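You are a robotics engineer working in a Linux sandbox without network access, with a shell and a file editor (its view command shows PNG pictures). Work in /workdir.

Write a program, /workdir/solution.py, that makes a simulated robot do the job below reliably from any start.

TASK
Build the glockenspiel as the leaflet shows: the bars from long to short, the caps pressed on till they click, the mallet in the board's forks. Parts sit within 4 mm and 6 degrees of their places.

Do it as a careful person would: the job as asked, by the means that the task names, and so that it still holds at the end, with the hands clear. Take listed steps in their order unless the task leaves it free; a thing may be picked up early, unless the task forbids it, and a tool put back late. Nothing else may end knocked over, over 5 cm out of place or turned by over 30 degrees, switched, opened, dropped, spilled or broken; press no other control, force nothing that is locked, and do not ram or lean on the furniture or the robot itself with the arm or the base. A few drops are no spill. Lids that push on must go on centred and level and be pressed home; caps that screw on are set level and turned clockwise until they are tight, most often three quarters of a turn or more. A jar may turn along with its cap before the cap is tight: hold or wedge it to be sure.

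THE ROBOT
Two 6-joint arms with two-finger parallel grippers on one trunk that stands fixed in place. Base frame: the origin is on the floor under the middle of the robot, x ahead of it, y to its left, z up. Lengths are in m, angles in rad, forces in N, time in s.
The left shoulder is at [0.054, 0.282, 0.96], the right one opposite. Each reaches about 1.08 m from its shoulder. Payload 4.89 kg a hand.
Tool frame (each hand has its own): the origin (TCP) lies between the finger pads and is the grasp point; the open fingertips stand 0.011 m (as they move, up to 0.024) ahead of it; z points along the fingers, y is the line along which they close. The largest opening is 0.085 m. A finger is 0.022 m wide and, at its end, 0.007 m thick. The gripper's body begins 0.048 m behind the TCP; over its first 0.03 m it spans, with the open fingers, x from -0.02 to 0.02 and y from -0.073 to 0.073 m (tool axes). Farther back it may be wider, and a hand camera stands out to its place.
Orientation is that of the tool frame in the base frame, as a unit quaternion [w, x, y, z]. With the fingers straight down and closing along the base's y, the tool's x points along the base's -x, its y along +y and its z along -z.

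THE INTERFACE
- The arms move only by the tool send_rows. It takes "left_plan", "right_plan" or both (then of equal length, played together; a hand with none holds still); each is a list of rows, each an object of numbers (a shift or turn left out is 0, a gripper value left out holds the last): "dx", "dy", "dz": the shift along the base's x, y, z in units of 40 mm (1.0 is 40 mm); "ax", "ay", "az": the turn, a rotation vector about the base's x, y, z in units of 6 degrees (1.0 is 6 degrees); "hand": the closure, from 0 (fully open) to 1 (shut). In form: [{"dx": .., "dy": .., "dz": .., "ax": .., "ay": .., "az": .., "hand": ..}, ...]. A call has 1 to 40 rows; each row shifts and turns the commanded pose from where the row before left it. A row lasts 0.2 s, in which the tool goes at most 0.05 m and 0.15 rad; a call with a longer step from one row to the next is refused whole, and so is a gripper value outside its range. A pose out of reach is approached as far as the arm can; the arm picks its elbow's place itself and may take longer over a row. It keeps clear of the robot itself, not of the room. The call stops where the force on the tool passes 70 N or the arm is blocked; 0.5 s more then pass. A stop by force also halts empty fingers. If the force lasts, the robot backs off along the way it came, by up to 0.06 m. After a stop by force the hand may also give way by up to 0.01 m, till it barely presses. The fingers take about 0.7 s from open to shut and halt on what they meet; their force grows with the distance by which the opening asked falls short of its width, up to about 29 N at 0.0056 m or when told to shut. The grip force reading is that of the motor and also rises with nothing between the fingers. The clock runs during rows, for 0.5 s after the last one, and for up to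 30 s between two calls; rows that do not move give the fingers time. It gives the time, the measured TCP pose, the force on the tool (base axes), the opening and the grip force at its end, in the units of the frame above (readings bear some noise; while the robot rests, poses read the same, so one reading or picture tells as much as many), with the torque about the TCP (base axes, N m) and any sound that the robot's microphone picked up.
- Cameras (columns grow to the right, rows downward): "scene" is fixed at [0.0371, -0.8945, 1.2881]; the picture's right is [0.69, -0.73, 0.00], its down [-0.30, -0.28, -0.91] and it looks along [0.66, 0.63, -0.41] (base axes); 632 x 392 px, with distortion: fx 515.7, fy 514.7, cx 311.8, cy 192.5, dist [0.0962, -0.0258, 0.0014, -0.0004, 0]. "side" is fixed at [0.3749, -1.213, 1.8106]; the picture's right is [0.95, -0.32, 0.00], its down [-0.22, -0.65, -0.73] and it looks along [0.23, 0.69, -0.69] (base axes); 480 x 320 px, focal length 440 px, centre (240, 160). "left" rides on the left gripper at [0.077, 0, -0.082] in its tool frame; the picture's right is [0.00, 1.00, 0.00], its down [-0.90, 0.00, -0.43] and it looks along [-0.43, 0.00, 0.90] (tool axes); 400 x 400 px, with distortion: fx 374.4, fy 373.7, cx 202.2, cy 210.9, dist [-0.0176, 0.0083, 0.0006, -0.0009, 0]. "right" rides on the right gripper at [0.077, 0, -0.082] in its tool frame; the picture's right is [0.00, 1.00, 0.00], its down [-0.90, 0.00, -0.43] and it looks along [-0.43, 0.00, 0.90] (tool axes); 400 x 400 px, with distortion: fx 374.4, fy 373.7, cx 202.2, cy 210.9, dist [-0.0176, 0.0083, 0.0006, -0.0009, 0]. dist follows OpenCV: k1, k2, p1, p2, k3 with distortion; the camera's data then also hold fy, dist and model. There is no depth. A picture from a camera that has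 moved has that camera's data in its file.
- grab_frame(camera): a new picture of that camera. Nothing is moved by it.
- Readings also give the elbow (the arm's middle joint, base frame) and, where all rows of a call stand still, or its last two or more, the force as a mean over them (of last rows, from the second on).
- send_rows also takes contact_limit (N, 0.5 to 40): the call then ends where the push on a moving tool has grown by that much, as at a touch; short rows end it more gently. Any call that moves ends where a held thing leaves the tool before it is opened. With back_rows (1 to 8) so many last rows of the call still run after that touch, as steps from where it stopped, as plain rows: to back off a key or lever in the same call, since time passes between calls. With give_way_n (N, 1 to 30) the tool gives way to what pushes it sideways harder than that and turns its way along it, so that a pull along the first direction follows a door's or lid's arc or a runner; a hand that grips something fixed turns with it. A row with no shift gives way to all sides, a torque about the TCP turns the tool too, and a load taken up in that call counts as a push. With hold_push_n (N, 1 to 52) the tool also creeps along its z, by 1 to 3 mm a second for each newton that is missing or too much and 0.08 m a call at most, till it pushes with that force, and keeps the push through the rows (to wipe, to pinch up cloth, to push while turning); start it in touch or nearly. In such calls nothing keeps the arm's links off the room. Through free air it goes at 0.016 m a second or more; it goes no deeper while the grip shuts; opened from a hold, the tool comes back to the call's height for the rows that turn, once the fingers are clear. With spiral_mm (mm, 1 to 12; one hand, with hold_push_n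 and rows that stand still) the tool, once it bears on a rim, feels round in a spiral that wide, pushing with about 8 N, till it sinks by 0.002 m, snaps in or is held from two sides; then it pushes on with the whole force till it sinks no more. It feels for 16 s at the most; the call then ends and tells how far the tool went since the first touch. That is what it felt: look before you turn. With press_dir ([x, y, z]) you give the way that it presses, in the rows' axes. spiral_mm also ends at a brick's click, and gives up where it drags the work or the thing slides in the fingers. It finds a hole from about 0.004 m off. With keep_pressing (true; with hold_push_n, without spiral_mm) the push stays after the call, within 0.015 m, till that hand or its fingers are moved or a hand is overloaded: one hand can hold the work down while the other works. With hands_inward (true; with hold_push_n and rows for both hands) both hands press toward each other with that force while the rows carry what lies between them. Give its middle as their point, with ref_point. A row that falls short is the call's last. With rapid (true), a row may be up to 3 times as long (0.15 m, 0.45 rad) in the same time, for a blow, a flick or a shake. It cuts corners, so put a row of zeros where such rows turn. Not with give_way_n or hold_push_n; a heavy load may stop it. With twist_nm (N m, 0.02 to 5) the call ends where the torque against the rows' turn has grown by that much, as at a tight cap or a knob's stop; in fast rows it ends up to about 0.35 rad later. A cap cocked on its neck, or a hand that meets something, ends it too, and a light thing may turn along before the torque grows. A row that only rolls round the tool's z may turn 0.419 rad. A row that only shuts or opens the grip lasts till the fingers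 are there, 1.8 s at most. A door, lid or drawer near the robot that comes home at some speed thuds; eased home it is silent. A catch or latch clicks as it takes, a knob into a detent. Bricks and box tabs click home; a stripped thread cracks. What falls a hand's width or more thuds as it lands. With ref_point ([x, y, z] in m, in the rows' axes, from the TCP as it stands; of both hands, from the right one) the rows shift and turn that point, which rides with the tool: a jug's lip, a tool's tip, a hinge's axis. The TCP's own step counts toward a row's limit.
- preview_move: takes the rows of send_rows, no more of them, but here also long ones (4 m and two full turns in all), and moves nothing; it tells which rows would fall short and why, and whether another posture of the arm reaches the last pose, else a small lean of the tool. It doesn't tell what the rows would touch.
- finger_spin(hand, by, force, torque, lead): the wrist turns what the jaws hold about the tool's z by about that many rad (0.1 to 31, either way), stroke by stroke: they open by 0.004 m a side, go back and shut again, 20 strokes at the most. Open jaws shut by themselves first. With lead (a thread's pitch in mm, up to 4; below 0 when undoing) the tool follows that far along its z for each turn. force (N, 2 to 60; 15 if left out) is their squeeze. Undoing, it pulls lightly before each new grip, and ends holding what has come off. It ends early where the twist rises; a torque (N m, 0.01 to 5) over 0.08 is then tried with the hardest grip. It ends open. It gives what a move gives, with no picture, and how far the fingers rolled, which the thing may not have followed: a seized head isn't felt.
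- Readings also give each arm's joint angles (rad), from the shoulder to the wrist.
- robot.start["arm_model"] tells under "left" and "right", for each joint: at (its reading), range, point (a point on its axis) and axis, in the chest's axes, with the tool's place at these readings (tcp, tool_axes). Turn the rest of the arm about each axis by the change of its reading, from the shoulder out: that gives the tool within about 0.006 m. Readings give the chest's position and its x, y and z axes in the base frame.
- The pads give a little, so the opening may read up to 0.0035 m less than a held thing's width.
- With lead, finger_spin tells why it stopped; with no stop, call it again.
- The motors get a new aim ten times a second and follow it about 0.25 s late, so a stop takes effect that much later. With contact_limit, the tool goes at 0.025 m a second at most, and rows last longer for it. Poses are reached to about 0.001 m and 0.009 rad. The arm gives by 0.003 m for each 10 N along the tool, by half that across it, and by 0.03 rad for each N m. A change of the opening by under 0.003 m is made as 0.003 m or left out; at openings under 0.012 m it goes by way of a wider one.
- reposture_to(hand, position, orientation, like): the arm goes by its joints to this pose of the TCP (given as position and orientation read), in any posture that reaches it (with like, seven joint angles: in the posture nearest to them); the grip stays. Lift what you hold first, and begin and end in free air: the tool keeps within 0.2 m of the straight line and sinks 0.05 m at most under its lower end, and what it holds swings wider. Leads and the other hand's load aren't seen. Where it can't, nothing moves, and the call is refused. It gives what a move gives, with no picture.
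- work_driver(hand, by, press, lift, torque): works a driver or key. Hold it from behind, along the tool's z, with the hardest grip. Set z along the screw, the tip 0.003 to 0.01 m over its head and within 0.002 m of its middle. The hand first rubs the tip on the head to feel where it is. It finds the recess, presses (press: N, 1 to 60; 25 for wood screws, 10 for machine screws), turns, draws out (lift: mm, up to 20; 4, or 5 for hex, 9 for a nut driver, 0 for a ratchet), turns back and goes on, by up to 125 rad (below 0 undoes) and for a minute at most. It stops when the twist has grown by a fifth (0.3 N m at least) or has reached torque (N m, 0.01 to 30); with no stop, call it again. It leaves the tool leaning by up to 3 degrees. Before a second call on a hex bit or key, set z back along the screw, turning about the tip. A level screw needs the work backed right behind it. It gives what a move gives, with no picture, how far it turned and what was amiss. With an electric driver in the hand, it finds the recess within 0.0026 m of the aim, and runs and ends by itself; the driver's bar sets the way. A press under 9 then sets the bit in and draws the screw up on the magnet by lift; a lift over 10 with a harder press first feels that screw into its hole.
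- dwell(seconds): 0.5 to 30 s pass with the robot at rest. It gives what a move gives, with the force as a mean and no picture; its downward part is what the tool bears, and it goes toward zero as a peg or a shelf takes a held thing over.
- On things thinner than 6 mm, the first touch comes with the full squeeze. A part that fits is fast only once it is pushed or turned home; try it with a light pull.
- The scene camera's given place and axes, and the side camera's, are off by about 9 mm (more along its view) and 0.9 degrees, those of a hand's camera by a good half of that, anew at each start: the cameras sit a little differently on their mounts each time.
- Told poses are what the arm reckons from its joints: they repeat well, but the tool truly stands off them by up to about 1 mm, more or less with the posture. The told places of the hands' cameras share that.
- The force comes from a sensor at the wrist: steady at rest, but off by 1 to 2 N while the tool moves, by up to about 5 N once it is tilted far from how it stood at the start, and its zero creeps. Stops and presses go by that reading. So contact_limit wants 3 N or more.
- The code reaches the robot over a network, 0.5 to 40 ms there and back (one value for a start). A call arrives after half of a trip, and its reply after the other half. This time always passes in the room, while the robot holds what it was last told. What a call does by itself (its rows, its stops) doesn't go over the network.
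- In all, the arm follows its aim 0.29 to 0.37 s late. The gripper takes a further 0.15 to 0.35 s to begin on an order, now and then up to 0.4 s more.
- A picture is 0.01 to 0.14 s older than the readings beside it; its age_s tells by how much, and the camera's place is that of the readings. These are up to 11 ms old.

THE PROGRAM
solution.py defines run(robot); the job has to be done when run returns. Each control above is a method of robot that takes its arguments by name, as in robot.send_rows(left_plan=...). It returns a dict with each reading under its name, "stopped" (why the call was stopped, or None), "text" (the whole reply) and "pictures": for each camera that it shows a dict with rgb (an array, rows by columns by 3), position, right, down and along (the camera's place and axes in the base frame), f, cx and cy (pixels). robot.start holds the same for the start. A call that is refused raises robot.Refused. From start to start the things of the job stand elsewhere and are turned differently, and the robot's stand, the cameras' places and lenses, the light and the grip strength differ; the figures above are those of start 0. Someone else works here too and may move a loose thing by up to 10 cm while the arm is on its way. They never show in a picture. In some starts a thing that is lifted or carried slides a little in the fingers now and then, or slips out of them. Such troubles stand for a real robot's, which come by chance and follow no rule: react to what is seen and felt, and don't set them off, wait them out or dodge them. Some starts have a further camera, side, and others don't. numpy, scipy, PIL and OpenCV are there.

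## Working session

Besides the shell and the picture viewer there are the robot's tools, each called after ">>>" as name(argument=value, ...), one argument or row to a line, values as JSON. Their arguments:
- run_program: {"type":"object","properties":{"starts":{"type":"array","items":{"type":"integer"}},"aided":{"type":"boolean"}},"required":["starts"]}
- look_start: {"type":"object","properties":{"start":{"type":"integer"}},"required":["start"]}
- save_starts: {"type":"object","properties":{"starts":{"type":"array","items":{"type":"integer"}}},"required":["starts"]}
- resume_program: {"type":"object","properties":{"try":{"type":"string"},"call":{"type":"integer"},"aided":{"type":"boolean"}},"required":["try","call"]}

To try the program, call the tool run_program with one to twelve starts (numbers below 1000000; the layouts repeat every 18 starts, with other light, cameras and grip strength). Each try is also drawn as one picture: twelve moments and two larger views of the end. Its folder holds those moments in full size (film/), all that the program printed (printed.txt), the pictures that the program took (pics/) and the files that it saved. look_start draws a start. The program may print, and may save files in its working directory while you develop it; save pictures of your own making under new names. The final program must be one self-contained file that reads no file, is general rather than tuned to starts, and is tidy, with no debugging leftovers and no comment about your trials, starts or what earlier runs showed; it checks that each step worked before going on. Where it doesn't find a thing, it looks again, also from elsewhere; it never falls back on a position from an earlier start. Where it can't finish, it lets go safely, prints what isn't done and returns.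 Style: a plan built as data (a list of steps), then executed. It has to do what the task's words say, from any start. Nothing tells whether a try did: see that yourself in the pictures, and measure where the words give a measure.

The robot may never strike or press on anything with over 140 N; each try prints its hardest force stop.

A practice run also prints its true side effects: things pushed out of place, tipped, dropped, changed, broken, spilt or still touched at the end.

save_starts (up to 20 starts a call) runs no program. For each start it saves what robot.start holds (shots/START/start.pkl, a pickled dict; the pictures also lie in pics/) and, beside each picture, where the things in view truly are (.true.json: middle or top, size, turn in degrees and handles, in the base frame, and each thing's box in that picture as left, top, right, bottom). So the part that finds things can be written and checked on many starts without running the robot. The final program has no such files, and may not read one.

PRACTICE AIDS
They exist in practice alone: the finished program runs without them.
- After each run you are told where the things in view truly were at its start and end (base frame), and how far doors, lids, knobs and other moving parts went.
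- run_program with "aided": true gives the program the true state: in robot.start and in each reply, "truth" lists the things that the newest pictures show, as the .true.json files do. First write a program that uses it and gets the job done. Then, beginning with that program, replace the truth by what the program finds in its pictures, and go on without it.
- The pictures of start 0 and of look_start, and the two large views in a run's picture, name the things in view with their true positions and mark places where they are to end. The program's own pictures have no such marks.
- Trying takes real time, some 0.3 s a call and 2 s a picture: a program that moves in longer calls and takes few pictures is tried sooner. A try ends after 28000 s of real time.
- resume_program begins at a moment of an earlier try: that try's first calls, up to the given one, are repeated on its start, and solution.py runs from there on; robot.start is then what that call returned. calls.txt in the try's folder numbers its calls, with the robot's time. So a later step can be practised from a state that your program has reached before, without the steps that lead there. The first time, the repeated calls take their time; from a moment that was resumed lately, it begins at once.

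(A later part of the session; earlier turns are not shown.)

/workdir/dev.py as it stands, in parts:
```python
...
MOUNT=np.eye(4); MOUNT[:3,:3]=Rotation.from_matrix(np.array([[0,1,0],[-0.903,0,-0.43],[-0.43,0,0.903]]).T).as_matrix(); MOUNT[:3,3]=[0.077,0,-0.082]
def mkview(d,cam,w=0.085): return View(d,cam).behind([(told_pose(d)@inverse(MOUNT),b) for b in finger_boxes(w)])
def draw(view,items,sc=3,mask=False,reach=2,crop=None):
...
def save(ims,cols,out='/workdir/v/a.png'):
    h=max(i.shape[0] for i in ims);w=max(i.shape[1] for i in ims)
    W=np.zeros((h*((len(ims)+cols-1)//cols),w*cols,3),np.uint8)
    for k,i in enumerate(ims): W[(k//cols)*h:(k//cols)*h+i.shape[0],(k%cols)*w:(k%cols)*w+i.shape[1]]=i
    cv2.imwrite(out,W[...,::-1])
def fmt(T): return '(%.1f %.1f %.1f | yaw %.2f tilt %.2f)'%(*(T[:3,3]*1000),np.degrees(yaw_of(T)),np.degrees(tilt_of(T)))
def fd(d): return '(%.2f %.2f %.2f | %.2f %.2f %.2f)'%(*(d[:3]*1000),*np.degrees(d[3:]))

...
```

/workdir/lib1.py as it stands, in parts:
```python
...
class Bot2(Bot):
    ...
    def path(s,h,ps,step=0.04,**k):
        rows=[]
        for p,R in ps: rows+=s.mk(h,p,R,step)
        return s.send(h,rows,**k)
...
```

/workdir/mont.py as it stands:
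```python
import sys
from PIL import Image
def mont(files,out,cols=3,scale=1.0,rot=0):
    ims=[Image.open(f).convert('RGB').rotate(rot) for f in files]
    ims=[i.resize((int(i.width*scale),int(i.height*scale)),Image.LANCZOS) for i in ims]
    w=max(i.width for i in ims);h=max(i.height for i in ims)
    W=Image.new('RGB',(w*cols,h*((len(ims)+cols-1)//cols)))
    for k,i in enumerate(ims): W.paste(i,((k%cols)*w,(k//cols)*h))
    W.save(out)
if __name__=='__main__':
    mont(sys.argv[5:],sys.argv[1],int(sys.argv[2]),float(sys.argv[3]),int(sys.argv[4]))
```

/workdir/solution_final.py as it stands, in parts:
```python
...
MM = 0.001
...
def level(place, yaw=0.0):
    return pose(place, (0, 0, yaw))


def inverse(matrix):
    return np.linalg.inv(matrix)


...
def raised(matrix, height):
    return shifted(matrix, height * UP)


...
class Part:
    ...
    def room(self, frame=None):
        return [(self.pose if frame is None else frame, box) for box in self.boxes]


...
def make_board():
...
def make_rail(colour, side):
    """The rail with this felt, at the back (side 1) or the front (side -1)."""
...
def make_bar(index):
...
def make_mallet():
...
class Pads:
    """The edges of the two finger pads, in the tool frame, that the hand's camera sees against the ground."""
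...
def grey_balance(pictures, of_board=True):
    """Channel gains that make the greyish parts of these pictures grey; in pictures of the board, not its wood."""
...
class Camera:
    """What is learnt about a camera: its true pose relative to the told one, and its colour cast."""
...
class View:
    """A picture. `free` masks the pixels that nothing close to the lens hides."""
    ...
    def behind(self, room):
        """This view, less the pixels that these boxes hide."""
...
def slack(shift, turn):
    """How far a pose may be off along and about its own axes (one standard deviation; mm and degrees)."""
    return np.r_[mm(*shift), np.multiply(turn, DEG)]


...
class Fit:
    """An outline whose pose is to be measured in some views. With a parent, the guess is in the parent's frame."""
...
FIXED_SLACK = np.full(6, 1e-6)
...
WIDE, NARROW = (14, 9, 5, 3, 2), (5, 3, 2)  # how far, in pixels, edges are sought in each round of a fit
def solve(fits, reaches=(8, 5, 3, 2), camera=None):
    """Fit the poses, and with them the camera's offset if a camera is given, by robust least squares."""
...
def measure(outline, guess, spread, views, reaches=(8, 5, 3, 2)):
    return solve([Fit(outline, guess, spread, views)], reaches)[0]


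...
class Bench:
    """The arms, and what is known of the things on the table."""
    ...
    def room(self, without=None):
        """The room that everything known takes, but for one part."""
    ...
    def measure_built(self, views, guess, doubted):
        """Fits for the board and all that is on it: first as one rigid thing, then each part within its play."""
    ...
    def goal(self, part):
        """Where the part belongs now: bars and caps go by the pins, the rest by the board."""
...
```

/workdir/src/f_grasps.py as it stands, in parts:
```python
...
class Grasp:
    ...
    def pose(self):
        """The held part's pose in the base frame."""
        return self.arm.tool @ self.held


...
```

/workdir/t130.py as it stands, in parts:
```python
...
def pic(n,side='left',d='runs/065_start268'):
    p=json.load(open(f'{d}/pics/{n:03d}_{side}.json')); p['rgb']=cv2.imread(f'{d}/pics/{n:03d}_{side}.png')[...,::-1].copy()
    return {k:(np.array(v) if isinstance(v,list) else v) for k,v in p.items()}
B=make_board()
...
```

>>> run_program(
  starts=[279,280,281,282,283,284,285,286,287,288],
  aided=false,
)

```text
start 279: the program ran to its end; ended at 906 s after 517 calls; force stops 0; side effects: none; picture: runs/075_start279/film.png
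truly, at the start (base frame, m): glockenspiel board middle [0.877, -0.016, 0.735], turned -175.0 degrees; red felted rail middle [0.861, -0.215, 0.739], turned -8.0 degrees; green felted rail middle [0.773, -0.334, 0.736], turned 172.0 degrees; red bar middle [0.716, 0.308, 0.734], turned -101.0 degrees; orange bar middle [0.948, 0.232, 0.734], turned -110.0 degrees; yellow bar middle [0.695, 0.2, 0.734], turned -101.0 degrees; green bar middle [0.985, 0.336, 0.734], turned -110.0 degrees; teal bar middle [0.929, 0.181, 0.734], turned -110.0 degrees; blue bar middle [0.727, 0.362, 0.734], turned -101.0 degrees; purple bar middle [0.966, 0.284, 0.734], turned -110.0 degrees; pink bar middle [0.705, 0.254, 0.734], turned -101.0 degrees; mallet middle [0.656, -0.082, 0.741], turned -79.0 degrees; pin cap middle [0.773, -0.453, 0.726], turned -102.0 degrees; pin cap middle [0.802, -0.492, 0.726], turned 155.0 degrees; pin cap middle [0.74, -0.477, 0.726], turned -15.0 degrees; pin cap middle [0.946, -0.416, 0.726], turned 98.0 degrees
truly, at the end (base frame, m): glockenspiel board middle [0.877, -0.016, 0.735], turned -175.0 degrees; red felted rail middle [0.882, -0.071, 0.748], turned 2.0 degrees; green felted rail middle [0.875, 0.003, 0.745], turned -172.0 degrees; red bar middle [0.99, -0.025, 0.753], turned -175.0 degrees; orange bar middle [0.959, -0.026, 0.753], turned -175.0 degrees; yellow bar middle [0.695, 0.205, 0.734], turned -101.0 degrees; green bar middle [0.985, 0.336, 0.734], turned -110.0 degrees; teal bar middle [0.929, 0.181, 0.734], turned -110.0 degrees; blue bar middle [0.727, 0.362, 0.734], turned -101.0 degrees; purple bar middle [0.966, 0.284, 0.734], turned -110.0 degrees; pink bar middle [0.705, 0.254, 0.734], turned -101.0 degrees; mallet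 middle [0.656, -0.082, 0.741], turned -79.0 degrees; pin cap middle [0.773, -0.453, 0.726], turned -102.0 degrees; pin cap middle [0.802, -0.492, 0.726], turned 155.0 degrees; pin cap middle [0.74, -0.477, 0.726], turned -15.0 degrees; pin cap middle [0.946, -0.416, 0.726], turned 98.0 degrees
Trying to fit the yellow bar: the board isn't where it was.
Trying to fit the yellow bar: the board isn't where it was.
Trying to fit the yellow bar: the board isn't where it was.
Trying to fit the yellow bar: the board isn't where it was.
Trying to fit the yellow bar: the board isn't where it was.
Trying to fit the yellow bar: the board isn't where it was.
Trying to fit the yellow bar: the board isn't where it was.
Not done: fit the yellow bar; fit the green bar; fit the teal bar; fit the blue bar; fit the purple bar; fit the pink bar; fit the red bar's cap; press the red bar's cap home; fit the orange bar's cap; press the orange bar's cap home; fit the yellow bar's cap; press the yellow bar's cap home; fit the green bar's cap; press the green bar's cap home; fit the teal bar's cap; press the teal bar's cap home; fit the blue bar's cap; press the blue bar's cap home; fit the purple bar's cap; press the purple bar's cap home; fit the pink bar's cap; press the pink bar's cap home; fit the mallet; check the instrument

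start 280: the program ran to its end; ended at 704 s after 467 calls; force stops 0; side effects: none; picture: runs/075_start280/film.png
truly, at the start (base frame, m): glockenspiel board middle [0.803, -0.112, 0.735], turned -92.0 degrees; red felted rail middle [0.78, -0.318, 0.739], turned 2.0 degrees; green felted rail middle [0.715, -0.392, 0.736], turned 3.0 degrees; red bar middle [0.668, 0.207, 0.734], turned -88.0 degrees; orange bar middle [0.879, 0.198, 0.734], turned -111.0 degrees; yellow bar middle [0.671, 0.097, 0.734], turned -88.0 degrees; green bar middle [0.919, 0.3, 0.734], turned -111.0 degrees; teal bar middle [0.859, 0.147, 0.734], turned -111.0 degrees; blue bar middle [0.666, 0.262, 0.734], turned -88.0 degrees; purple bar middle [0.899, 0.249, 0.734], turned -111.0 degrees; pink bar middle [0.669, 0.152, 0.734], turned -88.0 degrees; mallet middle [0.61, -0.083, 0.741], turned -91.0 degrees; pin cap middle [0.651, -0.23, 0.726], turned 166.0 degrees; pin cap middle [0.604, -0.236, 0.726], turned 96.0 degrees; pin cap middle [0.905, -0.389, 0.726], turned 164.0 degrees; pin cap middle [0.595, -0.299, 0.726], turned 177.0 degrees
truly, at the end (base frame, m): glockenspiel board middle [0.804, -0.112, 0.735], turned -92.0 degrees; red felted rail middle [0.861, -0.113, 0.748], turned 85.0 degrees; green felted rail middle [0.785, -0.111, 0.745], turned 92.0 degrees; red bar middle [0.826, 0.0, 0.753], turned -92.0 degrees; orange bar middle [0.826, -0.032, 0.753], turned -92.0 degrees; yellow bar middle [0.824, -0.063, 0.753], turned -92.0 degrees; green bar middle [0.823, -0.095, 0.753], turned -92.0 degrees; teal bar middle [0.823, -0.128, 0.753], turned -91.0 degrees; blue bar middle [0.822, -0.16, 0.753], turned -92.0 degrees; purple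 bar middle [0.82, -0.191, 0.753], turned -91.0 degrees; pink bar middle [0.82, -0.224, 0.753], turned -91.0 degrees; mallet middle [0.71, -0.108, 0.746], turned -91.0 degrees; pin cap middle [0.87, -0.001, 0.763], turned 149.0 degrees; pin cap middle [0.868, -0.033, 0.763], turned 140.0 degrees; pin cap middle [0.865, -0.065, 0.763], turned -152.0 degrees; pin cap middle [0.859, -0.129, 0.763], turned -140.0 degrees

start 281: the program ran to its end; ended at 718 s after 459 calls; force stops 0; side effects: none; picture: runs/075_start281/film.png
truly, at the start (base frame, m): glockenspiel board middle [0.813, 0.015, 0.735], turned -86.0 degrees; red felted rail middle [0.84, -0.196, 0.739], turned 175.0 degrees; green felted rail middle [0.764, -0.283, 0.736], turned 176.0 degrees; red bar middle [0.674, 0.335, 0.734], turned -91.0 degrees; orange bar middle [0.879, 0.273, 0.734], turned -91.0 degrees; yellow bar middle [0.671, 0.225, 0.734], turned -91.0 degrees; green bar middle [0.881, 0.383, 0.734], turned -91.0 degrees; teal bar middle [0.878, 0.218, 0.734], turned -91.0 degrees; blue bar middle [0.675, 0.39, 0.734], turned -91.0 degrees; purple bar middle [0.88, 0.328, 0.734], turned -91.0 degrees; pink bar middle [0.672, 0.28, 0.734], turned -91.0 degrees; mallet middle [0.623, 0.078, 0.741], turned -94.0 degrees; pin cap middle [0.697, -0.412, 0.726], turned -131.0 degrees; pin cap middle [0.626, -0.155, 0.726], turned 69.0 degrees; pin cap middle [0.877, -0.385, 0.726], turned -3.0 degrees; pin cap middle [0.633, -0.102, 0.726], turned 26.0 degrees
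truly, at the end (base frame, m): glockenspiel board middle [0.815, 0.015, 0.735], turned -86.0 degrees; red felted rail middle [0.871, 0.019, 0.748], turned -90.0 degrees; green felted rail middle [0.795, 0.015, 0.745], turned -83.0 degrees; red bar middle [0.827, 0.129, 0.753], turned -87.0 degrees; orange bar middle [0.829, 0.097, 0.753], turned -87.0 degrees; yellow bar middle [0.831, 0.065, 0.753], turned -87.0 degrees; green bar middle [0.833, 0.033, 0.753], turned -86.0 degrees; teal bar middle [0.835, 0.002, 0.753], turned -87.0 degrees; blue bar middle [0.837, -0.031, 0.753], turned -87.0 degrees; purple bar middle [0.839, -0.062, 0.753], turned -87.0 degrees; pink bar middle [0.841, -0.095, 0.753], turned -87.0 degrees; mallet middle [0.72, 0.01, 0.746], turned -87.0 degrees; pin cap middle [0.871, -0.029, 0.763], turned -67.0 degrees; pin cap middle [0.871, 0.099, 0.763], turned 27.0 degrees; pin cap middle [0.871, 0.035, 0.763], turned 61.0 degrees; pin cap middle [0.87, 0.131, 0.763], turned 15.0 degrees

start 282: the program ran to its end; ended at 1142 s after 690 calls; force stops 0; side effects: none; picture: runs/075_start282/film.png
truly, at the start (base frame, m): glockenspiel board middle [0.809, -0.048, 0.735], turned 95.0 degrees; red felted rail middle [0.753, -0.268, 0.739], turned 2.0 degrees; green felted rail middle [0.738, -0.308, 0.736], turned 2.0 degrees; red bar middle [0.655, 0.279, 0.734], turned -79.0 degrees; orange bar middle [0.846, 0.213, 0.734], turned -84.0 degrees; yellow bar middle [0.676, 0.171, 0.734], turned -79.0 degrees; green bar middle [0.834, 0.322, 0.734], turned -84.0 degrees; teal bar middle [0.852, 0.158, 0.734], turned -84.0 degrees; blue bar middle [0.644, 0.333, 0.734], turned -79.0 degrees; purple bar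 middle [0.84, 0.268, 0.734], turned -84.0 degrees; pink bar middle [0.665, 0.225, 0.734], turned -79.0 degrees; mallet middle [0.589, 0.005, 0.741], turned -91.0 degrees; pin cap middle [0.918, -0.404, 0.726], turned 25.0 degrees; pin cap middle [0.767, -0.402, 0.726], turned -8.0 degrees; pin cap middle [0.651, -0.447, 0.726], turned 152.0 degrees; pin cap middle [0.774, -0.364, 0.726], turned -13.0 degrees
truly, at the end (base frame, m): glockenspiel board middle [0.811, -0.048, 0.735], turned 95.0 degrees; red felted rail middle [0.756, -0.052, 0.748], turned 91.0 degrees; green felted rail middle [0.83, -0.046, 0.745], turned 98.0 degrees; red bar middle [0.802, -0.161, 0.753], turned -85.0 degrees; orange bar middle [0.799, -0.129, 0.753], turned -85.0 degrees; yellow bar middle [0.796, -0.097, 0.753], turned 95.0 degrees; green bar middle [0.794, -0.065, 0.753], turned -85.0 degrees; teal bar middle [0.791, -0.033, 0.753], turned -85.0 degrees; blue bar middle [0.788, -0.001, 0.753], turned -85.0 degrees; purple bar middle [0.786, 0.03, 0.753], turned -85.0 degrees; pink bar middle [0.783, 0.062, 0.753], turned -85.0 degrees; mallet middle [0.905, -0.04, 0.746], turned 94.0 degrees; pin cap middle [0.755, -0.004, 0.763], turned 121.0 degrees; pin cap middle [0.757, -0.101, 0.763], turned 57.0 degrees; pin cap middle [0.754, 0.028, 0.763], turned -113.0 degrees; pin cap middle [0.758, -0.133, 0.763], turned 7.0 degrees
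Trying to fit the green rail: it slipped out of the fingers.
Trying to fit the green rail: it slipped out of the fingers.
Trying to fit the yellow bar: it slipped out of the fingers.
Trying to fit the green bar's cap: it slipped out of the fingers.

start 283: the program ran to its end; ended at 792 s after 486 calls; force stops 0; side effects: none; picture: runs/075_start283/film.png
truly, at the start (base frame, m): glockenspiel board middle [0.788, 0.07, 0.735], turned -88.0 degrees; red felted rail middle [0.744, -0.156, 0.739], turned -11.0 degrees; green felted rail middle [0.756, -0.222, 0.736], turned 2.0 degrees; red bar middle [0.694, 0.382, 0.734], turned -92.0 degrees; orange bar middle [0.877, 0.342, 0.734], turned -76.0 degrees; yellow bar middle [0.69, 0.272, 0.734], turned -92.0 degrees; green bar middle [0.849, 0.449, 0.734], turned -76.0 degrees; teal bar middle [0.89, 0.289, 0.734], turned -76.0 degrees; blue bar middle [0.696, 0.437, 0.734], turned -92.0 degrees; purple bar middle [0.863, 0.396, 0.734], turned -76.0 degrees; pink bar middle [0.692, 0.327, 0.734], turned -92.0 degrees; mallet middle [0.61, 0.091, 0.741], turned -85.0 degrees; pin cap middle [0.675, -0.337, 0.726], turned 132.0 degrees; pin cap middle [0.881, -0.262, 0.726], turned 97.0 degrees; pin cap middle [0.81, -0.269, 0.726], turned -25.0 degrees; pin cap middle [0.954, -0.037, 0.726], turned 163.0 degrees
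truly, at the end (base frame, m): glockenspiel board middle [0.79, 0.07, 0.735], turned -88.0 degrees; red felted rail middle [0.846, 0.072, 0.748], turned -92.0 degrees; green felted rail middle [0.77, 0.07, 0.745], turned 95.0 degrees; red bar middle [0.805, 0.182, 0.753], turned -89.0 degrees; orange bar middle [0.806, 0.151, 0.753], turned -89.0 degrees; yellow bar middle [0.807, 0.118, 0.753], turned -88.0 degrees; green bar middle [0.808, 0.086, 0.753], turned -89.0 degrees; teal bar middle [0.809, 0.054, 0.753], turned -89.0 degrees; blue bar middle [0.809, 0.023, 0.753], turned -88.0 degrees; purple bar middle [0.811, -0.009, 0.753], turned -88.0 degrees; pink bar middle [0.812, -0.041, 0.753], turned -88.0 degrees; mallet middle [0.695, 0.067, 0.746], turned -88.0 degrees; pin cap middle [0.845, 0.056, 0.763], turned 179.0 degrees; pin cap middle [0.848, 0.152, 0.763], turned 159.0 degrees; pin cap middle [0.847, 0.12, 0.763], turned 38.0 degrees; pin cap middle [0.849, 0.184, 0.763], turned -165.0 degrees

start 284: the program ran to its end; ended at 826 s after 516 calls; force stops 0; side effects: none; picture: runs/075_start284/film.png
truly, at the start (base frame, m): glockenspiel board middle [0.886, -0.045, 0.735], turned 85.0 degrees; red felted rail middle [0.843, -0.247, 0.739], turned 0.0 degrees; green felted rail middle [0.904, -0.294, 0.736], turned 3.0 degrees; red bar middle [0.765, 0.275, 0.734], turned -96.0 degrees; orange bar middle [0.971, 0.27, 0.734], turned -76.0 degrees; yellow bar middle [0.754, 0.165, 0.734], turned -96.0 degrees; green bar middle [0.945, 0.377, 0.734], turned -76.0 degrees; teal bar middle [0.983, 0.217, 0.734], turned -76.0 degrees; blue bar middle [0.771, 0.33, 0.734], turned -96.0 degrees; purple bar middle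 [0.958, 0.324, 0.734], turned -76.0 degrees; pink bar middle [0.76, 0.22, 0.734], turned -96.0 degrees; mallet middle [0.706, -0.037, 0.741], turned -89.0 degrees; pin cap middle [0.749, -0.463, 0.726], turned -164.0 degrees; pin cap middle [0.703, -0.387, 0.726], turned 53.0 degrees; pin cap middle [1.091, -0.394, 0.726], turned 91.0 degrees; pin cap middle [1.009, -0.446, 0.726], turned 72.0 degrees
truly, at the end (base frame, m): glockenspiel board middle [0.888, -0.044, 0.735], turned 85.0 degrees; red felted rail middle [0.833, -0.041, 0.748], turned 82.0 degrees; green felted rail middle [0.907, -0.047, 0.745], turned 88.0 degrees; red bar middle [0.86, -0.156, 0.753], turned -95.0 degrees; orange bar middle [0.862, -0.123, 0.753], turned -95.0 degrees; yellow bar middle [0.865, -0.091, 0.753], turned -95.0 degrees; green bar middle [0.868, -0.059, 0.753], turned -95.0 degrees; teal bar middle [0.87, -0.027, 0.753], turned -95.0 degrees; blue bar middle [0.873, 0.005, 0.753], turned -95.0 degrees; purple bar middle [0.876, 0.036, 0.753], turned -95.0 degrees; pink bar middle [0.878, 0.068, 0.753], turned -95.0 degrees; mallet middle [0.982, -0.053, 0.746], turned 85.0 degrees; pin cap middle [0.844, 0.039, 0.763], turned -52.0 degrees; pin cap middle [0.835, -0.025, 0.763], turned 138.0 degrees; pin cap middle [0.839, 0.007, 0.763], turned 131.0 degrees; pin cap middle [0.849, 0.071, 0.763], turned 128.0 degrees
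Trying to fit the pink bar: it slipped out of the fingers.

start 285: the program ran to its end; ended at 700 s after 466 calls; force stops 0; side effects: none; picture: runs/075_start285/film.png
truly, at the start (base frame, m): glockenspiel board middle [0.882, -0.096, 0.735], turned -105.0 degrees; red felted rail middle [0.805, -0.323, 0.739], turned -2.0 degrees; green felted rail middle [0.849, -0.373, 0.736], turned 2.0 degrees; red bar middle [0.73, 0.285, 0.734], turned -96.0 degrees; orange bar middle [0.908, 0.211, 0.734], turned -108.0 degrees; yellow bar middle [0.719, 0.175, 0.734], turned -96.0 degrees; green bar middle [0.943, 0.316, 0.734], turned -108.0 degrees; teal bar middle [0.891, 0.159, 0.734], turned -108.0 degrees; blue bar middle [0.735, 0.34, 0.734], turned -96.0 degrees; purple bar middle [0.926, 0.264, 0.734], turned -108.0 degrees; pink bar middle [0.725, 0.23, 0.734], turned -96.0 degrees; mallet middle [0.676, -0.18, 0.741], turned -98.0 degrees; pin cap middle [0.696, -0.417, 0.726], turned -54.0 degrees; pin cap middle [0.653, -0.375, 0.726], turned -25.0 degrees; pin cap middle [0.729, -0.471, 0.726], turned 100.0 degrees; pin cap middle [0.633, -0.318, 0.726], turned 139.0 degrees
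truly, at the end (base frame, m): glockenspiel board middle [0.884, -0.095, 0.735], turned -105.0 degrees; red felted rail middle [0.938, -0.109, 0.748], turned 72.0 degrees; green felted rail middle [0.865, -0.09, 0.745], turned 78.0 degrees; red bar middle [0.931, 0.008, 0.753], turned -105.0 degrees; orange bar middle [0.923, -0.023, 0.753], turned -105.0 degrees; yellow bar middle [0.914, -0.054, 0.753], turned -105.0 degrees; green bar middle [0.906, -0.083, 0.753], turned -105.0 degrees; teal bar middle [0.898, -0.115, 0.753], turned -105.0 degrees; blue bar middle [0.89, -0.145, 0.753], turned -106.0 degrees; purple bar middle [0.881, -0.177, 0.753], turned -105.0 degrees; pink bar middle [0.873, -0.208, 0.753], turned -105.0 degrees; mallet middle [0.792, -0.071, 0.746], turned -105.0 degrees; pin cap middle [0.923, -0.155, 0.763], turned -10.0 degrees; pin cap middle [0.943, -0.094, 0.763], turned 34.0 degrees; pin cap middle [0.913, -0.185, 0.763], turned 175.0 degrees; pin cap middle [0.963, -0.033, 0.763], turned 169.0 degrees

start 286: the program ran to its end; ended at 695 s after 464 calls; force stops 0; side effects: none; picture: runs/075_start286/film.png
truly, at the start (base frame, m): glockenspiel board middle [0.777, -0.079, 0.735], turned -91.0 degrees; red felted rail middle [0.766, -0.26, 0.739], turned 0.0 degrees; green felted rail middle [0.777, -0.297, 0.736], turned 0.0 degrees; red bar middle [0.666, 0.275, 0.734], turned -90.0 degrees; orange bar middle [0.869, 0.257, 0.734], turned -117.0 degrees; yellow bar middle [0.665, 0.165, 0.734], turned -90.0 degrees; green bar middle [0.918, 0.355, 0.734], turned -117.0 degrees; teal bar middle [0.844, 0.207, 0.734], turned -117.0 degrees; blue bar middle [0.667, 0.33, 0.734], turned -90.0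 degrees; purple bar middle [0.893, 0.306, 0.734], turned -117.0 degrees; pink bar middle [0.666, 0.22, 0.734], turned -90.0 degrees; mallet middle [0.609, -0.029, 0.741], turned -84.0 degrees; pin cap middle [0.786, -0.355, 0.726], turned -26.0 degrees; pin cap middle [0.983, -0.326, 0.726], turned -72.0 degrees; pin cap middle [0.953, -0.086, 0.726], turned 126.0 degrees; pin cap middle [0.731, -0.433, 0.726], turned 84.0 degrees
truly, at the end (base frame, m): glockenspiel board middle [0.778, -0.078, 0.735], turned -91.0 degrees; red felted rail middle [0.834, -0.078, 0.748], turned 86.0 degrees; green felted rail middle [0.759, -0.077, 0.745], turned 92.0 degrees; red bar middle [0.799, 0.034, 0.753], turned -91.0 degrees; orange bar middle [0.798, 0.003, 0.753], turned -91.0 degrees; yellow bar middle [0.798, -0.03, 0.753], turned -91.0 degrees; green bar middle [0.797, -0.061, 0.753], turned -91.0 degrees; teal bar middle [0.797, -0.093, 0.753], turned -91.0 degrees; blue bar middle [0.796, -0.125, 0.753], turned -91.0 degrees; purple bar middle [0.796, -0.158, 0.753], turned -91.0 degrees; pink bar middle [0.795, -0.19, 0.753], turned -91.0 degrees; mallet middle [0.683, -0.076, 0.746], turned -90.0 degrees; pin cap middle [0.838, -0.03, 0.763], turned 18.0 degrees; pin cap middle [0.835, -0.062, 0.763], turned -28.0 degrees; pin cap middle [0.843, 0.034, 0.763], turned 94.0 degrees; pin cap middle [0.828, -0.158, 0.763], turned 143.0 degrees

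start 287: the program ran to its end; ended at 705 s after 469 calls; force stops 0; side effects: none; picture: runs/075_start287/film.png
truly, at the start (base frame, m): glockenspiel board middle [0.66, 0.467, 0.735], turned -38.0 degrees; red felted rail middle [0.826, 0.32, 0.739], turned 47.0 degrees; green felted rail middle [0.831, 0.216, 0.736], turned 39.0 degrees; red bar middle [0.315, 0.622, 0.734], turned -46.0 degrees; orange bar middle [0.498, 0.721, 0.734], turned -51.0 degrees; yellow bar middle [0.391, 0.542, 0.734], turned -46.0 degrees; green bar middle [0.429, 0.807, 0.734], turned -51.0 degrees; teal bar middle [0.532, 0.678, 0.734], turned -51.0 degrees; blue bar middle [0.277, 0.661, 0.734], turned -46.0 degrees; purple bar middle [0.464, 0.764, 0.734], turned -51.0 degrees; pink bar middle [0.353, 0.582, 0.734], turned -46.0 degrees; mallet middle [0.524, 0.318, 0.741], turned -41.0 degrees; pin cap middle [0.718, 0.177, 0.726], turned -164.0 degrees; pin cap middle [0.676, 0.215, 0.726], turned 158.0 degrees; pin cap middle [0.943, 0.163, 0.726], turned -171.0 degrees; pin cap middle [0.83, 0.015, 0.726], turned 132.0 degrees
truly, at the end (base frame, m): glockenspiel board middle [0.662, 0.467, 0.735], turned -38.0 degrees; red felted rail middle [0.696, 0.511, 0.748], turned -41.0 degrees; green felted rail middle [0.649, 0.452, 0.745], turned -34.0 degrees; red bar middle [0.583, 0.551, 0.753], turned -38.0 degrees; orange bar middle [0.609, 0.531, 0.753], turned -39.0 degrees; yellow bar middle [0.635, 0.511, 0.753], turned -38.0 degrees; green bar middle [0.661, 0.491, 0.753], turned -38.0 degrees; teal bar middle [0.685, 0.472, 0.753], turned -38.0 degrees; blue bar middle [0.71, 0.452, 0.753], turned -38.0 degrees; purple bar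 middle [0.736, 0.432, 0.753], turned -38.0 degrees; pink bar middle [0.761, 0.413, 0.753], turned -38.0 degrees; mallet middle [0.603, 0.392, 0.746], turned -38.0 degrees; pin cap middle [0.636, 0.564, 0.763], turned -172.0 degrees; pin cap middle [0.611, 0.585, 0.763], turned 167.0 degrees; pin cap middle [0.732, 0.48, 0.763], turned -179.0 degrees; pin cap middle [0.781, 0.437, 0.763], turned 124.0 degrees

start 288: the program ran to its end; ended at 876 s after 543 calls; force stops 0; side effects: none; picture: runs/075_start288/film.png
truly, at the start (base frame, m): glockenspiel board middle [0.827, -0.09, 0.735], turned -93.0 degrees; red felted rail middle [0.769, -0.329, 0.739], turned -178.0 degrees; green felted rail middle [0.881, -0.572, 0.736], turned -76.0 degrees; red bar middle [0.717, 0.245, 0.734], turned -98.0 degrees; orange bar middle [0.97, 0.206, 0.734], turned -90.0 degrees; yellow bar middle [0.701, 0.136, 0.734], turned -98.0 degrees; green bar middle [0.97, 0.316, 0.734], turned -90.0 degrees; teal bar middle [0.97, 0.151, 0.734], turned -90.0 degrees; blue bar middle [0.725, 0.299, 0.734], turned -98.0 degrees; purple bar middle [0.97, 0.261, 0.734], turned -90.0 degrees; pink bar middle [0.709, 0.19, 0.734], turned -98.0 degrees; mallet middle [0.662, -0.013, 0.741], turned -96.0 degrees; pin cap middle [0.677, -0.386, 0.726], turned -179.0 degrees; pin cap middle [0.758, -0.42, 0.726], turned -43.0 degrees; pin cap middle [0.813, -0.366, 0.726], turned -170.0 degrees; pin cap middle [0.723, -0.387, 0.726], turned 35.0 degrees
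truly, at the end (base frame, m): glockenspiel board middle [0.828, -0.089, 0.735], turned -93.0 degrees; red felted rail middle [0.884, -0.092, 0.748], turned -97.0 degrees; green felted rail middle [0.809, -0.089, 0.745], turned 90.0 degrees; red bar middle [0.854, 0.021, 0.753], turned -93.0 degrees; orange bar middle [0.852, -0.01, 0.753], turned -93.0 degrees; yellow bar middle [0.85, -0.042, 0.753], turned -93.0 degrees; green bar middle [0.848, -0.074, 0.753], turned -93.0 degrees; teal bar middle [0.846, -0.106, 0.753], turned -93.0 degrees; blue bar middle [0.845, -0.138, 0.753], turned -93.0 degrees; purple bar middle [0.843, -0.17, 0.753], turned -93.0 degrees; pink bar middle [0.841, -0.202, 0.753], turned -93.0 degrees; mallet middle [0.734, -0.084, 0.746], turned -93.0 degrees; pin cap middle [0.875, -0.172, 0.763], turned -123.0 degrees; pin cap middle [0.879, -0.14, 0.763], turned 14.0 degrees; pin cap middle [0.89, -0.045, 0.763], turned 14.0 degrees; pin cap middle [0.886, -0.076, 0.763], turned 91.0 degrees
Trying to fit the yellow bar's cap: it slipped out of the fingers.
```

```bash
cd /workdir; ls runs/075_start279/pics | grep png | sed -n '58,90p' | tr '\n' ' '; grep -n "def measure_built" -A26 src/g_bench.py; grep -n "FIRST_SIGHTS =" -A2 src/h_build.py; grep -n "def aloft" -A10 src/g_bench.py
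```

```text
188_left.png 191_left.png 196_left.png 198_left.png 201_left.png 203_left.png 209_left.png 212_left.png 215_left.png 225_right.png 227_right.png 229_right.png 231_right.png 233_right.png 235_right.png 239_left.png 241_left.png 243_left.png 245_left.png 247_left.png 249_left.png 252_left.png 254_left.png 256_left.png 258_left.png 263_left.png 267_left.png 274_left.png 277_left.png 279_left.png 282_left.png 285_left.png 294_right.png 407:    def measure_built(self, views, guess, doubted):
408-        """Fits for the board and all that is on it: first as one rigid thing, then each part within its play."""
409-        def outline(part):
410-            others = [box for other in self.built if other is not part for box in other.room()]
411-            return [Piece(part.outline, carried(inverse(part.pose), others))]
412-
413-        board = Fit(outline(self.board), level((*guess[:2, 3], self.table), yaw_of(guess)), BOARD_SLACK, views)
414-        fits = {part: Fit(outline(part), part.seat, FIXED_SLACK, views, board) for part in self.built[1:]}
415-        solve([board, *fits.values()], WIDE[:3])
416-        for part, fit in fits.items():
417-            fit.slack = DOUBT_SLACK if part in doubted else PLAY_SLACKS[part.kind]
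418-        solve([board, *fits.values()], NARROW)
419-        if self.mallet in doubted:
420-            aim_stick(fits[self.mallet], 8 * DEG, 6 * DEG, bias=0.3)
421-        return {self.board: board, **fits}
422-
423-    def track(self, views, doubted=(), elsewhere=()):
424-        """Measure the instrument where it was, or at the one of some other poses that the views bear out best.
425-
426-        Gives each part's fit, or None if the views don't show it there.
427-        """
428-        def support(fits):
429-            sure = [fit for part, fit in fits.items() if part not in doubted]
430-            return sum(fit.found for fit in sure) / max(33, sum(fit.visible for fit in sure))
431-
432-        fits = max((self.measure_built(views, guess, doubted) for guess in (self.board.pose, *elsewhere)), key=support)
433-        if support(fits) < 0.6:
12:FIRST_SIGHTS = {"rail": mm(-PEG_X, 0, 0), "mallet": mm(60, 45, 0)}
13-HELD_SLACKS = {"rail": slack((2, 0.7, 0.7), (0.5, 1.5, 0.5)), "bar": slack((3, 0.7, 1.5), (1.5, 3, 0.7)),
14-               "cap": slack((3, 0.7, 0.4), (1, 2, 0.01)), "mallet": slack((3, 0.4, 2), (0.01, 3, 0.3))}
111:    def aloft(self, tool, load=()):
112-        return over(tool, self.table + CRUISE, load)
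113-
114-    def travel(self, arm, target, load=(), opening=None, within=10 * MM):
115-        """Go up, across and down to the target, by a way that is in reach and clear of the leaflet."""
116-        if self.busy not in (None, arm):
117-            self.park(self.busy)
118-        self.busy = arm
119-        start, end = self.aloft(arm.tool, load), self.aloft(target, load)
120-        shape = hand_room(arm.opening) + list(load)
121-
```

```bash
cd /workdir && python3 mont.py v/a.png 3 1.0 0 runs/075_start279/pics/{201,203,209,212,215,282}_left.png; ls runs/075_start279/pics | grep png | sed -n '46,58p' | tr '\n' ' '
```

```text
142_right.png 145_right.png 149_left.png 154_left.png 158_left.png 165_left.png 170_left.png 172_left.png 174_left.png 177_left.png 179_left.png 185_left.png 188_left.png 
```

View /workdir/v/a.png

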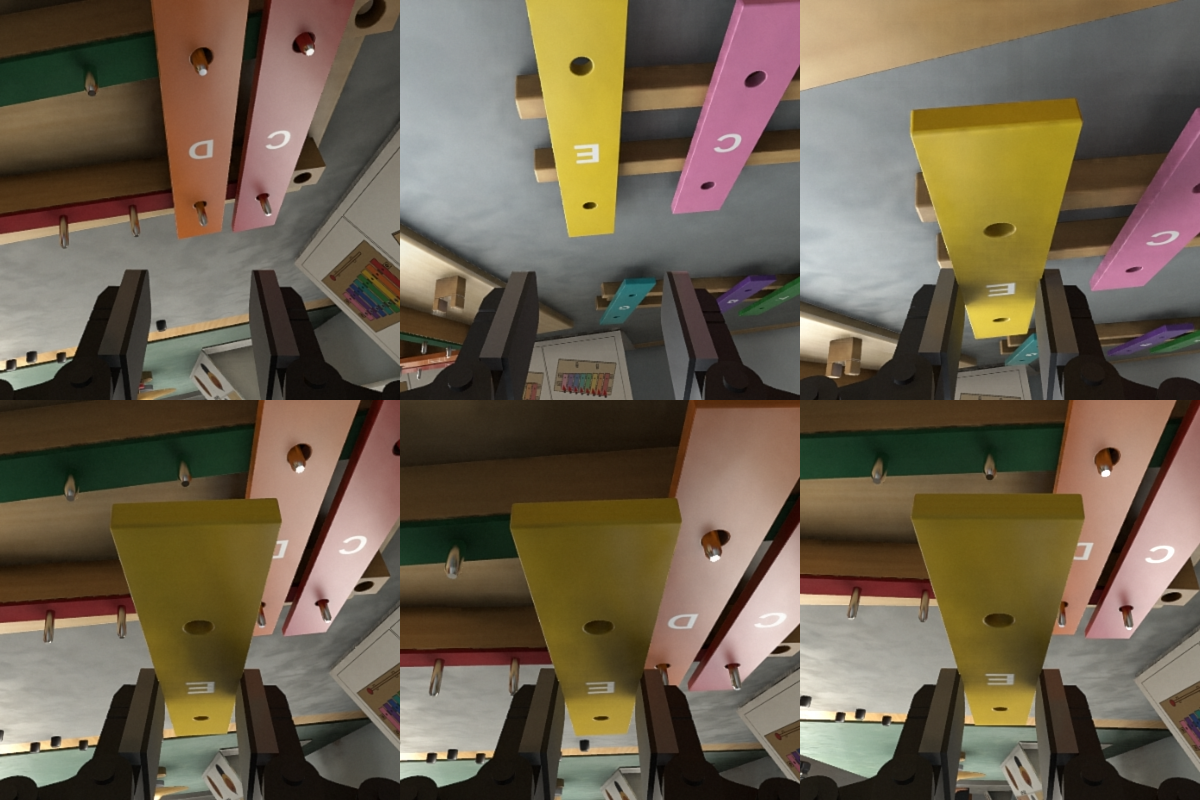

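```bash
cd /workdir && grep -n "misses" src/*.py; sed -n '/^def plan_grasp/,/^def plan_press/p' src/f_grasps.py | head -60; sed -n '/^def grasp_cost\|^def clearance_cost\|^def tool_cost\|^def posture_cost/,/^$/p' src/f_grasps.py; grep -n "def strain" -A10 src/*.py; sed -n '/    def easiest_grasp/,/    def choose/p' src/h_build.py; cat > t136.py <<'E'
from dev import *
from t130 import pic,B
D='runs/075_start279'
ns=[int(os.path.basename(f).split('_')[0]) for f in sorted(glob.glob(D+'/pics/*_left.png'))][:9]; print(ns)
E
python3 t136.py; ls runs/075_start279/pics | grep png | head -22 | tr '\n' ' '; sed -n 42,62p src/g_bench.py; grep -n "def make_bar" -A12 src/b_parts.py
```

```text
src/c_vision.py:193:    def misses(self, view, frame):
src/c_vision.py:199:        return self.weights[np.abs(self.misses(view, frame)) < np.maximum(1.2, half_mm)]
src/c_vision.py:292:    def add(misses, weights, slopes):
src/c_vision.py:295:        pull[chosen] += slope.T @ (weights * misses)
src/c_vision.py:313:                    misses = sighting.misses(view, fit.pose)
src/c_vision.py:314:                    add(misses, sighting.weights / (1 + (misses / scale) ** 2) ** 2,
src/e_arms.py:38:        self.misses = []  # tool poses at which a part wasn't got
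src/f_grasps.py:105:    return sum(30 * max(0, 1 - unlike(miss)) for miss in arm.misses)
src/h_build.py:71:        arm.misses.append(part.pose @ inverse(grasp.held))
src/h_build.py:72:        self.bench.travel(arm, self.bench.aloft(arm.misses[-1]), opening=grasp.opening)
src/h_build.py:73:        arm.misses.pop()
src/h_build.py:100:        arm.misses.append(tool)
src/h_build.py:117:        arm.misses.pop()
def plan_grasp(part, goal, arms, room):
    """The easiest grasp by which one arm can take the part and bring it to the goal; None if there is none."""
    hold = part.hold
    best_cost, best = np.inf, None
    for (cost, shallow, way), arm in product(ways_to_hold(part), arms):
        if cost >= best_cost:
            break
        grip = grip_pose(hold, *way, floor=part.boxes[0][2, 0] if shallow else arm.table - part.pose[2, 3])
        if not bites(hold, grip) or gaps([(grip, box) for box in BODY_BOXES], part.room(np.eye(4))).min() < 2 * MM:
            continue
        seat_cost, seat_turn, _ = best_turn(arm, raised(goal, DROPS[part.kind]), hold.turns, grip,
                                            [hold.width + RELEASE_SPARE], room)
        if cost + seat_cost < best_cost:
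            turns = [turn for turn in hold.turns if not pinches(turned(part.pose, turn) @ grip, hold.width, room)]
            pick_cost, pick_turn, opening = best_turn(arm, part.pose, turns, grip, hold.width + SPARES, room)
            if cost + seat_cost + pick_cost < best_cost:
                best_cost = cost + seat_cost + pick_cost
                best = Grasp(part, arm, inverse(grip), hold.width, opening, pick_turn, seat_turn)
    return best


def plan_press(top, arms, room):
src/f_grasps.py:89:def strain(arm, tool):
src/f_grasps.py-90-    """A cost for how awkward a pose is for the arm; infinite if it is out of reach."""
src/f_grasps.py-91-    above = raised(tool, 30 * MM)
src/f_grasps.py-92-    if not arm.reaches(above):
src/f_grasps.py-93-        return np.inf
src/f_grasps.py-94-    stretch, roll = arm.posture(above)
src/f_grasps.py-95-    near_limit = max(ramp(stretch, 0.77, MOST_STRETCH), ramp(-stretch, -0.23, -LEAST_STRETCH))
src/f_grasps.py-96-    return 60 * near_limit ** 2 + 10 * stretch + 4 * roll ** 2
src/f_grasps.py-97-
src/f_grasps.py-98-
src/f_grasps.py-99-def wariness(arm, tool):
    def easiest_grasp(self, part):
        """A grasp for the part, or None; of the caps, which are all alike, for the nearest upright one."""
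        bench, goal = self.bench, self.bench.goal(part)
        alike = [cap for cap in bench.loose_caps if bench.stands_upright(cap)] if part.kind == "cap" else [part]
        for place in sorted((other.pose for other in alike), key=lambda place: apart(place[:3, 3], goal[:3, 3])):
            other = next(other for other in bench.parts if other.pose is place)
            other.pose, part.pose = part.pose, place
            if grasp := plan_grasp(part, goal, bench.arms, bench.room(without=part)):
                return grasp
        return None

    def turning_grasp(self, part):
        bench = self.bench
        return plan_turning(part, bench.clearings(part), bench.arms, bench.room(without=part))

    def homing_grasp(self, part):
        """A grasp that lays a part back where it first lay, which leaves more ways to hold it; or None."""
        bench, home = self.bench, part.rack_pose
        if home is None or apart(home[:3, 3], part.pose[:3, 3]) < 5 * MM:
            return None
        if grasp := plan_grasp(part, home, bench.arms, bench.room(without=part)):
            grasp.path = [turned(home, grasp.seat_turn) @ inverse(grasp.held)]
        return grasp

    def choose(self, part):
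[0, 6, 12, 14, 17, 19, 22, 59, 62]
000_left.png 000_right.png 000_scene.png 000_side.png 004_scene.png 006_left.png 012_left.png 014_left.png 017_left.png 019_left.png 022_left.png 026_right.png 029_right.png 031_right.png 034_right.png 036_right.png 039_right.png 041_right.png 043_right.png 046_right.png 048_right.png 050_right.png     def __init__(self, robot):
        self.robot = robot
        self.arms = [Arm(robot, side) for side in ("left", "right")]
        self.board, self.mallet = make_board(), make_mallet()
        self.rails = [make_rail("red", 1), make_rail("green", -1)]
        self.bars = [make_bar(index) for index in range(8)]
        self.caps = [make_cap(index) for index in range(8)]
        self.parts = [*self.rails, *self.bars, *self.caps, self.mallet]
        self.leaflet = []
        self.ground = None  # the lines round all that lay on the table at first: beyond them, it may end
        self.stands = []  # places where a cap is known to stand on its hole
        self.mirages = []  # places where something only looked like a cap
        self.busy = None  # the arm that is out over the table

    @property
    def table(self):
        return (self.busy or self.arms[0]).table

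    @property
    def built(self):
        return [self.board] + [part for part in self.parts if part.fitted]
117:def make_bar(index):
118-    colour, length, x = BAR_COLOURS[index], 159.4 - 6.72 * index, BAR_XS[index]
119-    outline = [Slab(*mm(length, 25, 0, BAR_TOP), colour, blur=0.016)]
120-    outline += [Hole(mm(end * spread_at(x), 0, BAR_TOP), 3 * MM) for end in (-1, 1)]
121-    box = mm((-length / 2, length / 2), (-12.5, 12.5), (0, BAR_TOP))
122-    cues = [colour, "wood"] if colour == "orange" else [colour]  # overexposed, orange looks like wood
123-    return Part("bar", f"{colour} bar", outline, [box], [Patch(cue, *mm(length, 25, BAR_TOP)) for cue in cues],
124-                Hold(*mm(25, -1.5, BAR_TOP, 3.5), mm(0, -0.37 * length)),
125-                level(mm(x, BAR_MIDDLE, BOARD_TOP + FELT_TOP), np.pi / 2), mm(12, 0, BOARD_TOP + FELT_TOP, 42),
126-                [mm((x - 5, x + 5), (-28, 28), (-12, 0)) for x in (-20, 20)], [Block(box, colour)])
127-
128-
129-def make_cap(index):
```

```bash
cd /workdir && sed -n 99,124p src/f_grasps.py; sed -n '/^def ways_to_hold/,/^$/p' src/f_grasps.py; cat > t136.py <<'E'
from dev import *
from t130 import pic,B
D='runs/075_start279'
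pics=[pic(n,'left',D) for n in (12,14,17,19,22)]
cam=Camera(); views=[mkview(p,cam) for p in pics]; cam.gains=grey_balance(pics)
fit=Fit(B.outline,level((0.877,-0.016,0.72),np.radians(-175)),slack((10,10,20),(0.05,0.05,3)),views)
solve([fit],(20,14,10,6,4),cam)
pads=[Fit([Pads(0.085)],v.told@inverse(MOUNT),FIXED_SLACK,[View(v.picture,cam)]) for v in views]
solve([fit,*pads],(12,8,5,3,2,2),cam); print(fmt(fit.pose),fit.support,cam.gains)
b=Bench.__new__(Bench); b.board,b.mallet=make_board(),make_mallet(); b.rails=[make_rail('red',1),make_rail('green',-1)]; b.bars=[make_bar(i) for i in range(8)]; b.caps=[]; b.parts=[*b.rails,*b.bars]
class A: table=fit.pose[2,3]
b.busy=A; b.board.pose=fit.pose
for p in b.parts[:4]: p.pose=fit.pose@p.seat; p.fitted=True
Y=b.bars[2]
def held(n,z):
    v=mkview(pic(n,'left',D),cam,0.025)
    g=raised(b.goal(Y),z); f=max((measure(Y.outline,raised(g,dz*MM),slack((9,9,9),(2,3,2)),[v],(30,24,*WIDE)) for dz in (-10,0,10)),key=lambda f:f.support)
    print(n,'held',fmt(f.pose),'%.2f'%f.support); return v.behind(Y.room(f.pose))
v1,v2=held(212,0.05),held(215,0.02)
for vs in([v1],[v1,v2],[v2]):
    fits=b.measure_built(vs,fit.pose,())
    print(len(vs),'sup %.2f'%(sum(f.found for f in fits.values())/sum(f.visible for f in fits.values())),fd(fits[b.board].off),[(p.name,round(f.found),round(f.visible)) for p,f in fits.items()])
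save([draw(v,[(f.outline,f.pose) for f in fits.values()],sc=1.5 and 2) for v in (v1,v2)],2)
E
python3 t136.py
```

```text
def wariness(arm, tool):
    """A cost for how like a pose is to those at which the arm has missed a part."""
    def unlike(miss):
        sines = np.linalg.norm(np.cross(tool[:3, 1:3].T, miss[:3, 1:3].T), axis=1)
        return np.linalg.norm((tool - miss) @ (0, 0, tip_reach(0), 1)) / (20 * MM) + sines.sum()

    return sum(30 * max(0, 1 - unlike(miss)) for miss in arm.misses)


def best_turn(arm, frame, turns, grip, openings, room):
    """Cost, turn and opening with which the arm gets best at a part that lies at this pose."""
    tools = [turned(frame, turn) @ grip for turn in turns]
    options = [(strain(arm, tool) + wariness(arm, tool) + 5 * rank, turn, opening, tool)
               for turn, tool in zip(turns, tools) for rank, opening in enumerate(openings)]
    best = np.inf, None, None
    for cost, turn, opening, tool in sorted(options, key=lambda option: option[0]):
        if cost < best[0]:
            best = min(best, (cost + crowding(tool, opening, room), turn, opening), key=lambda option: option[0])
    return best


def ways_to_hold(part):
    """The ways to hold the part, the plainest first: cost, whether it is shallow, and lean, cant, offset, facing."""
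    hold, thin = part.hold, part.kind in ("bar", "mallet")
    cants, depths = (CANTS, {False: 0, True: 50}) if thin else (CANTS[:1], {False: 0})
    if part.kind == "bar" and part.handled:  # it may lie on another, which mustn't come along
def ways_to_hold(part):
    """The ways to hold the part, the plainest first: cost, whether it is shallow, and lean, cant, offset, facing."""
    hold, thin = part.hold, part.kind in ("bar", "mallet")
    cants, depths = (CANTS, {False: 0, True: 50}) if thin else (CANTS[:1], {False: 0})
    if part.kind == "bar" and part.handled:  # it may lie on another, which mustn't come along
        depths[False] = 150
    facings = {np.pi: 0, 0.0: 40} if part.kind == "mallet" else {0.0: 0}  # the camera is best on the ball's side
    liked_lean, offset_cost = (15, 0.7) if part.kind == "bar" else (5, 0.2)
    ways = []
    for shallow, lean, cant, offset, facing in product(depths, LEANS, cants, hold.offsets, facings):
        slant = abs(lean / DEG - liked_lean)
        cost = 0.5 * slant + 0.03 * slant ** 2 + 3 * abs(cant) / DEG + offset_cost * abs(offset - hold.offsets[0]) / MM
        ways.append((cost + facings[facing] + depths[shallow], shallow, (lean, cant, offset, facing)))
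    return sorted(ways)

(876.0 -16.3 718.4 | yaw -174.99 tilt 0.06) 0.9677291056408286 [0.9774775 0.983871  1.0426357]
212 held (925.2 -31.7 799.6 | yaw -84.93 tilt 3.59) 0.98
215 held (929.4 -30.0 772.0 | yaw -84.53 tilt 0.16) 1.00
1 sup 0.62 (-4.07 0.28 0.14 | -0.01 0.03 0.01) [('board', 22, 29), ('red rail', 61, 77), ('green rail', 75, 91), ('red bar', 60, 129), ('orange bar', 42, 95)]
2 sup 0.59 (-4.00 -0.22 0.58 | -0.05 0.03 0.07) [('board', 22, 29), ('red rail', 125, 153), ('green rail', 107, 129), ('red bar', 75, 230), ('orange bar', 80, 147)]
1 sup 0.68 (-4.35 -0.06 0.69 | 0.01 0.06 0.14) [('board', 0, 0), ('red rail', 61, 75), ('green rail', 31, 38), ('red bar', 54, 99), ('orange bar', 56, 84)]
```

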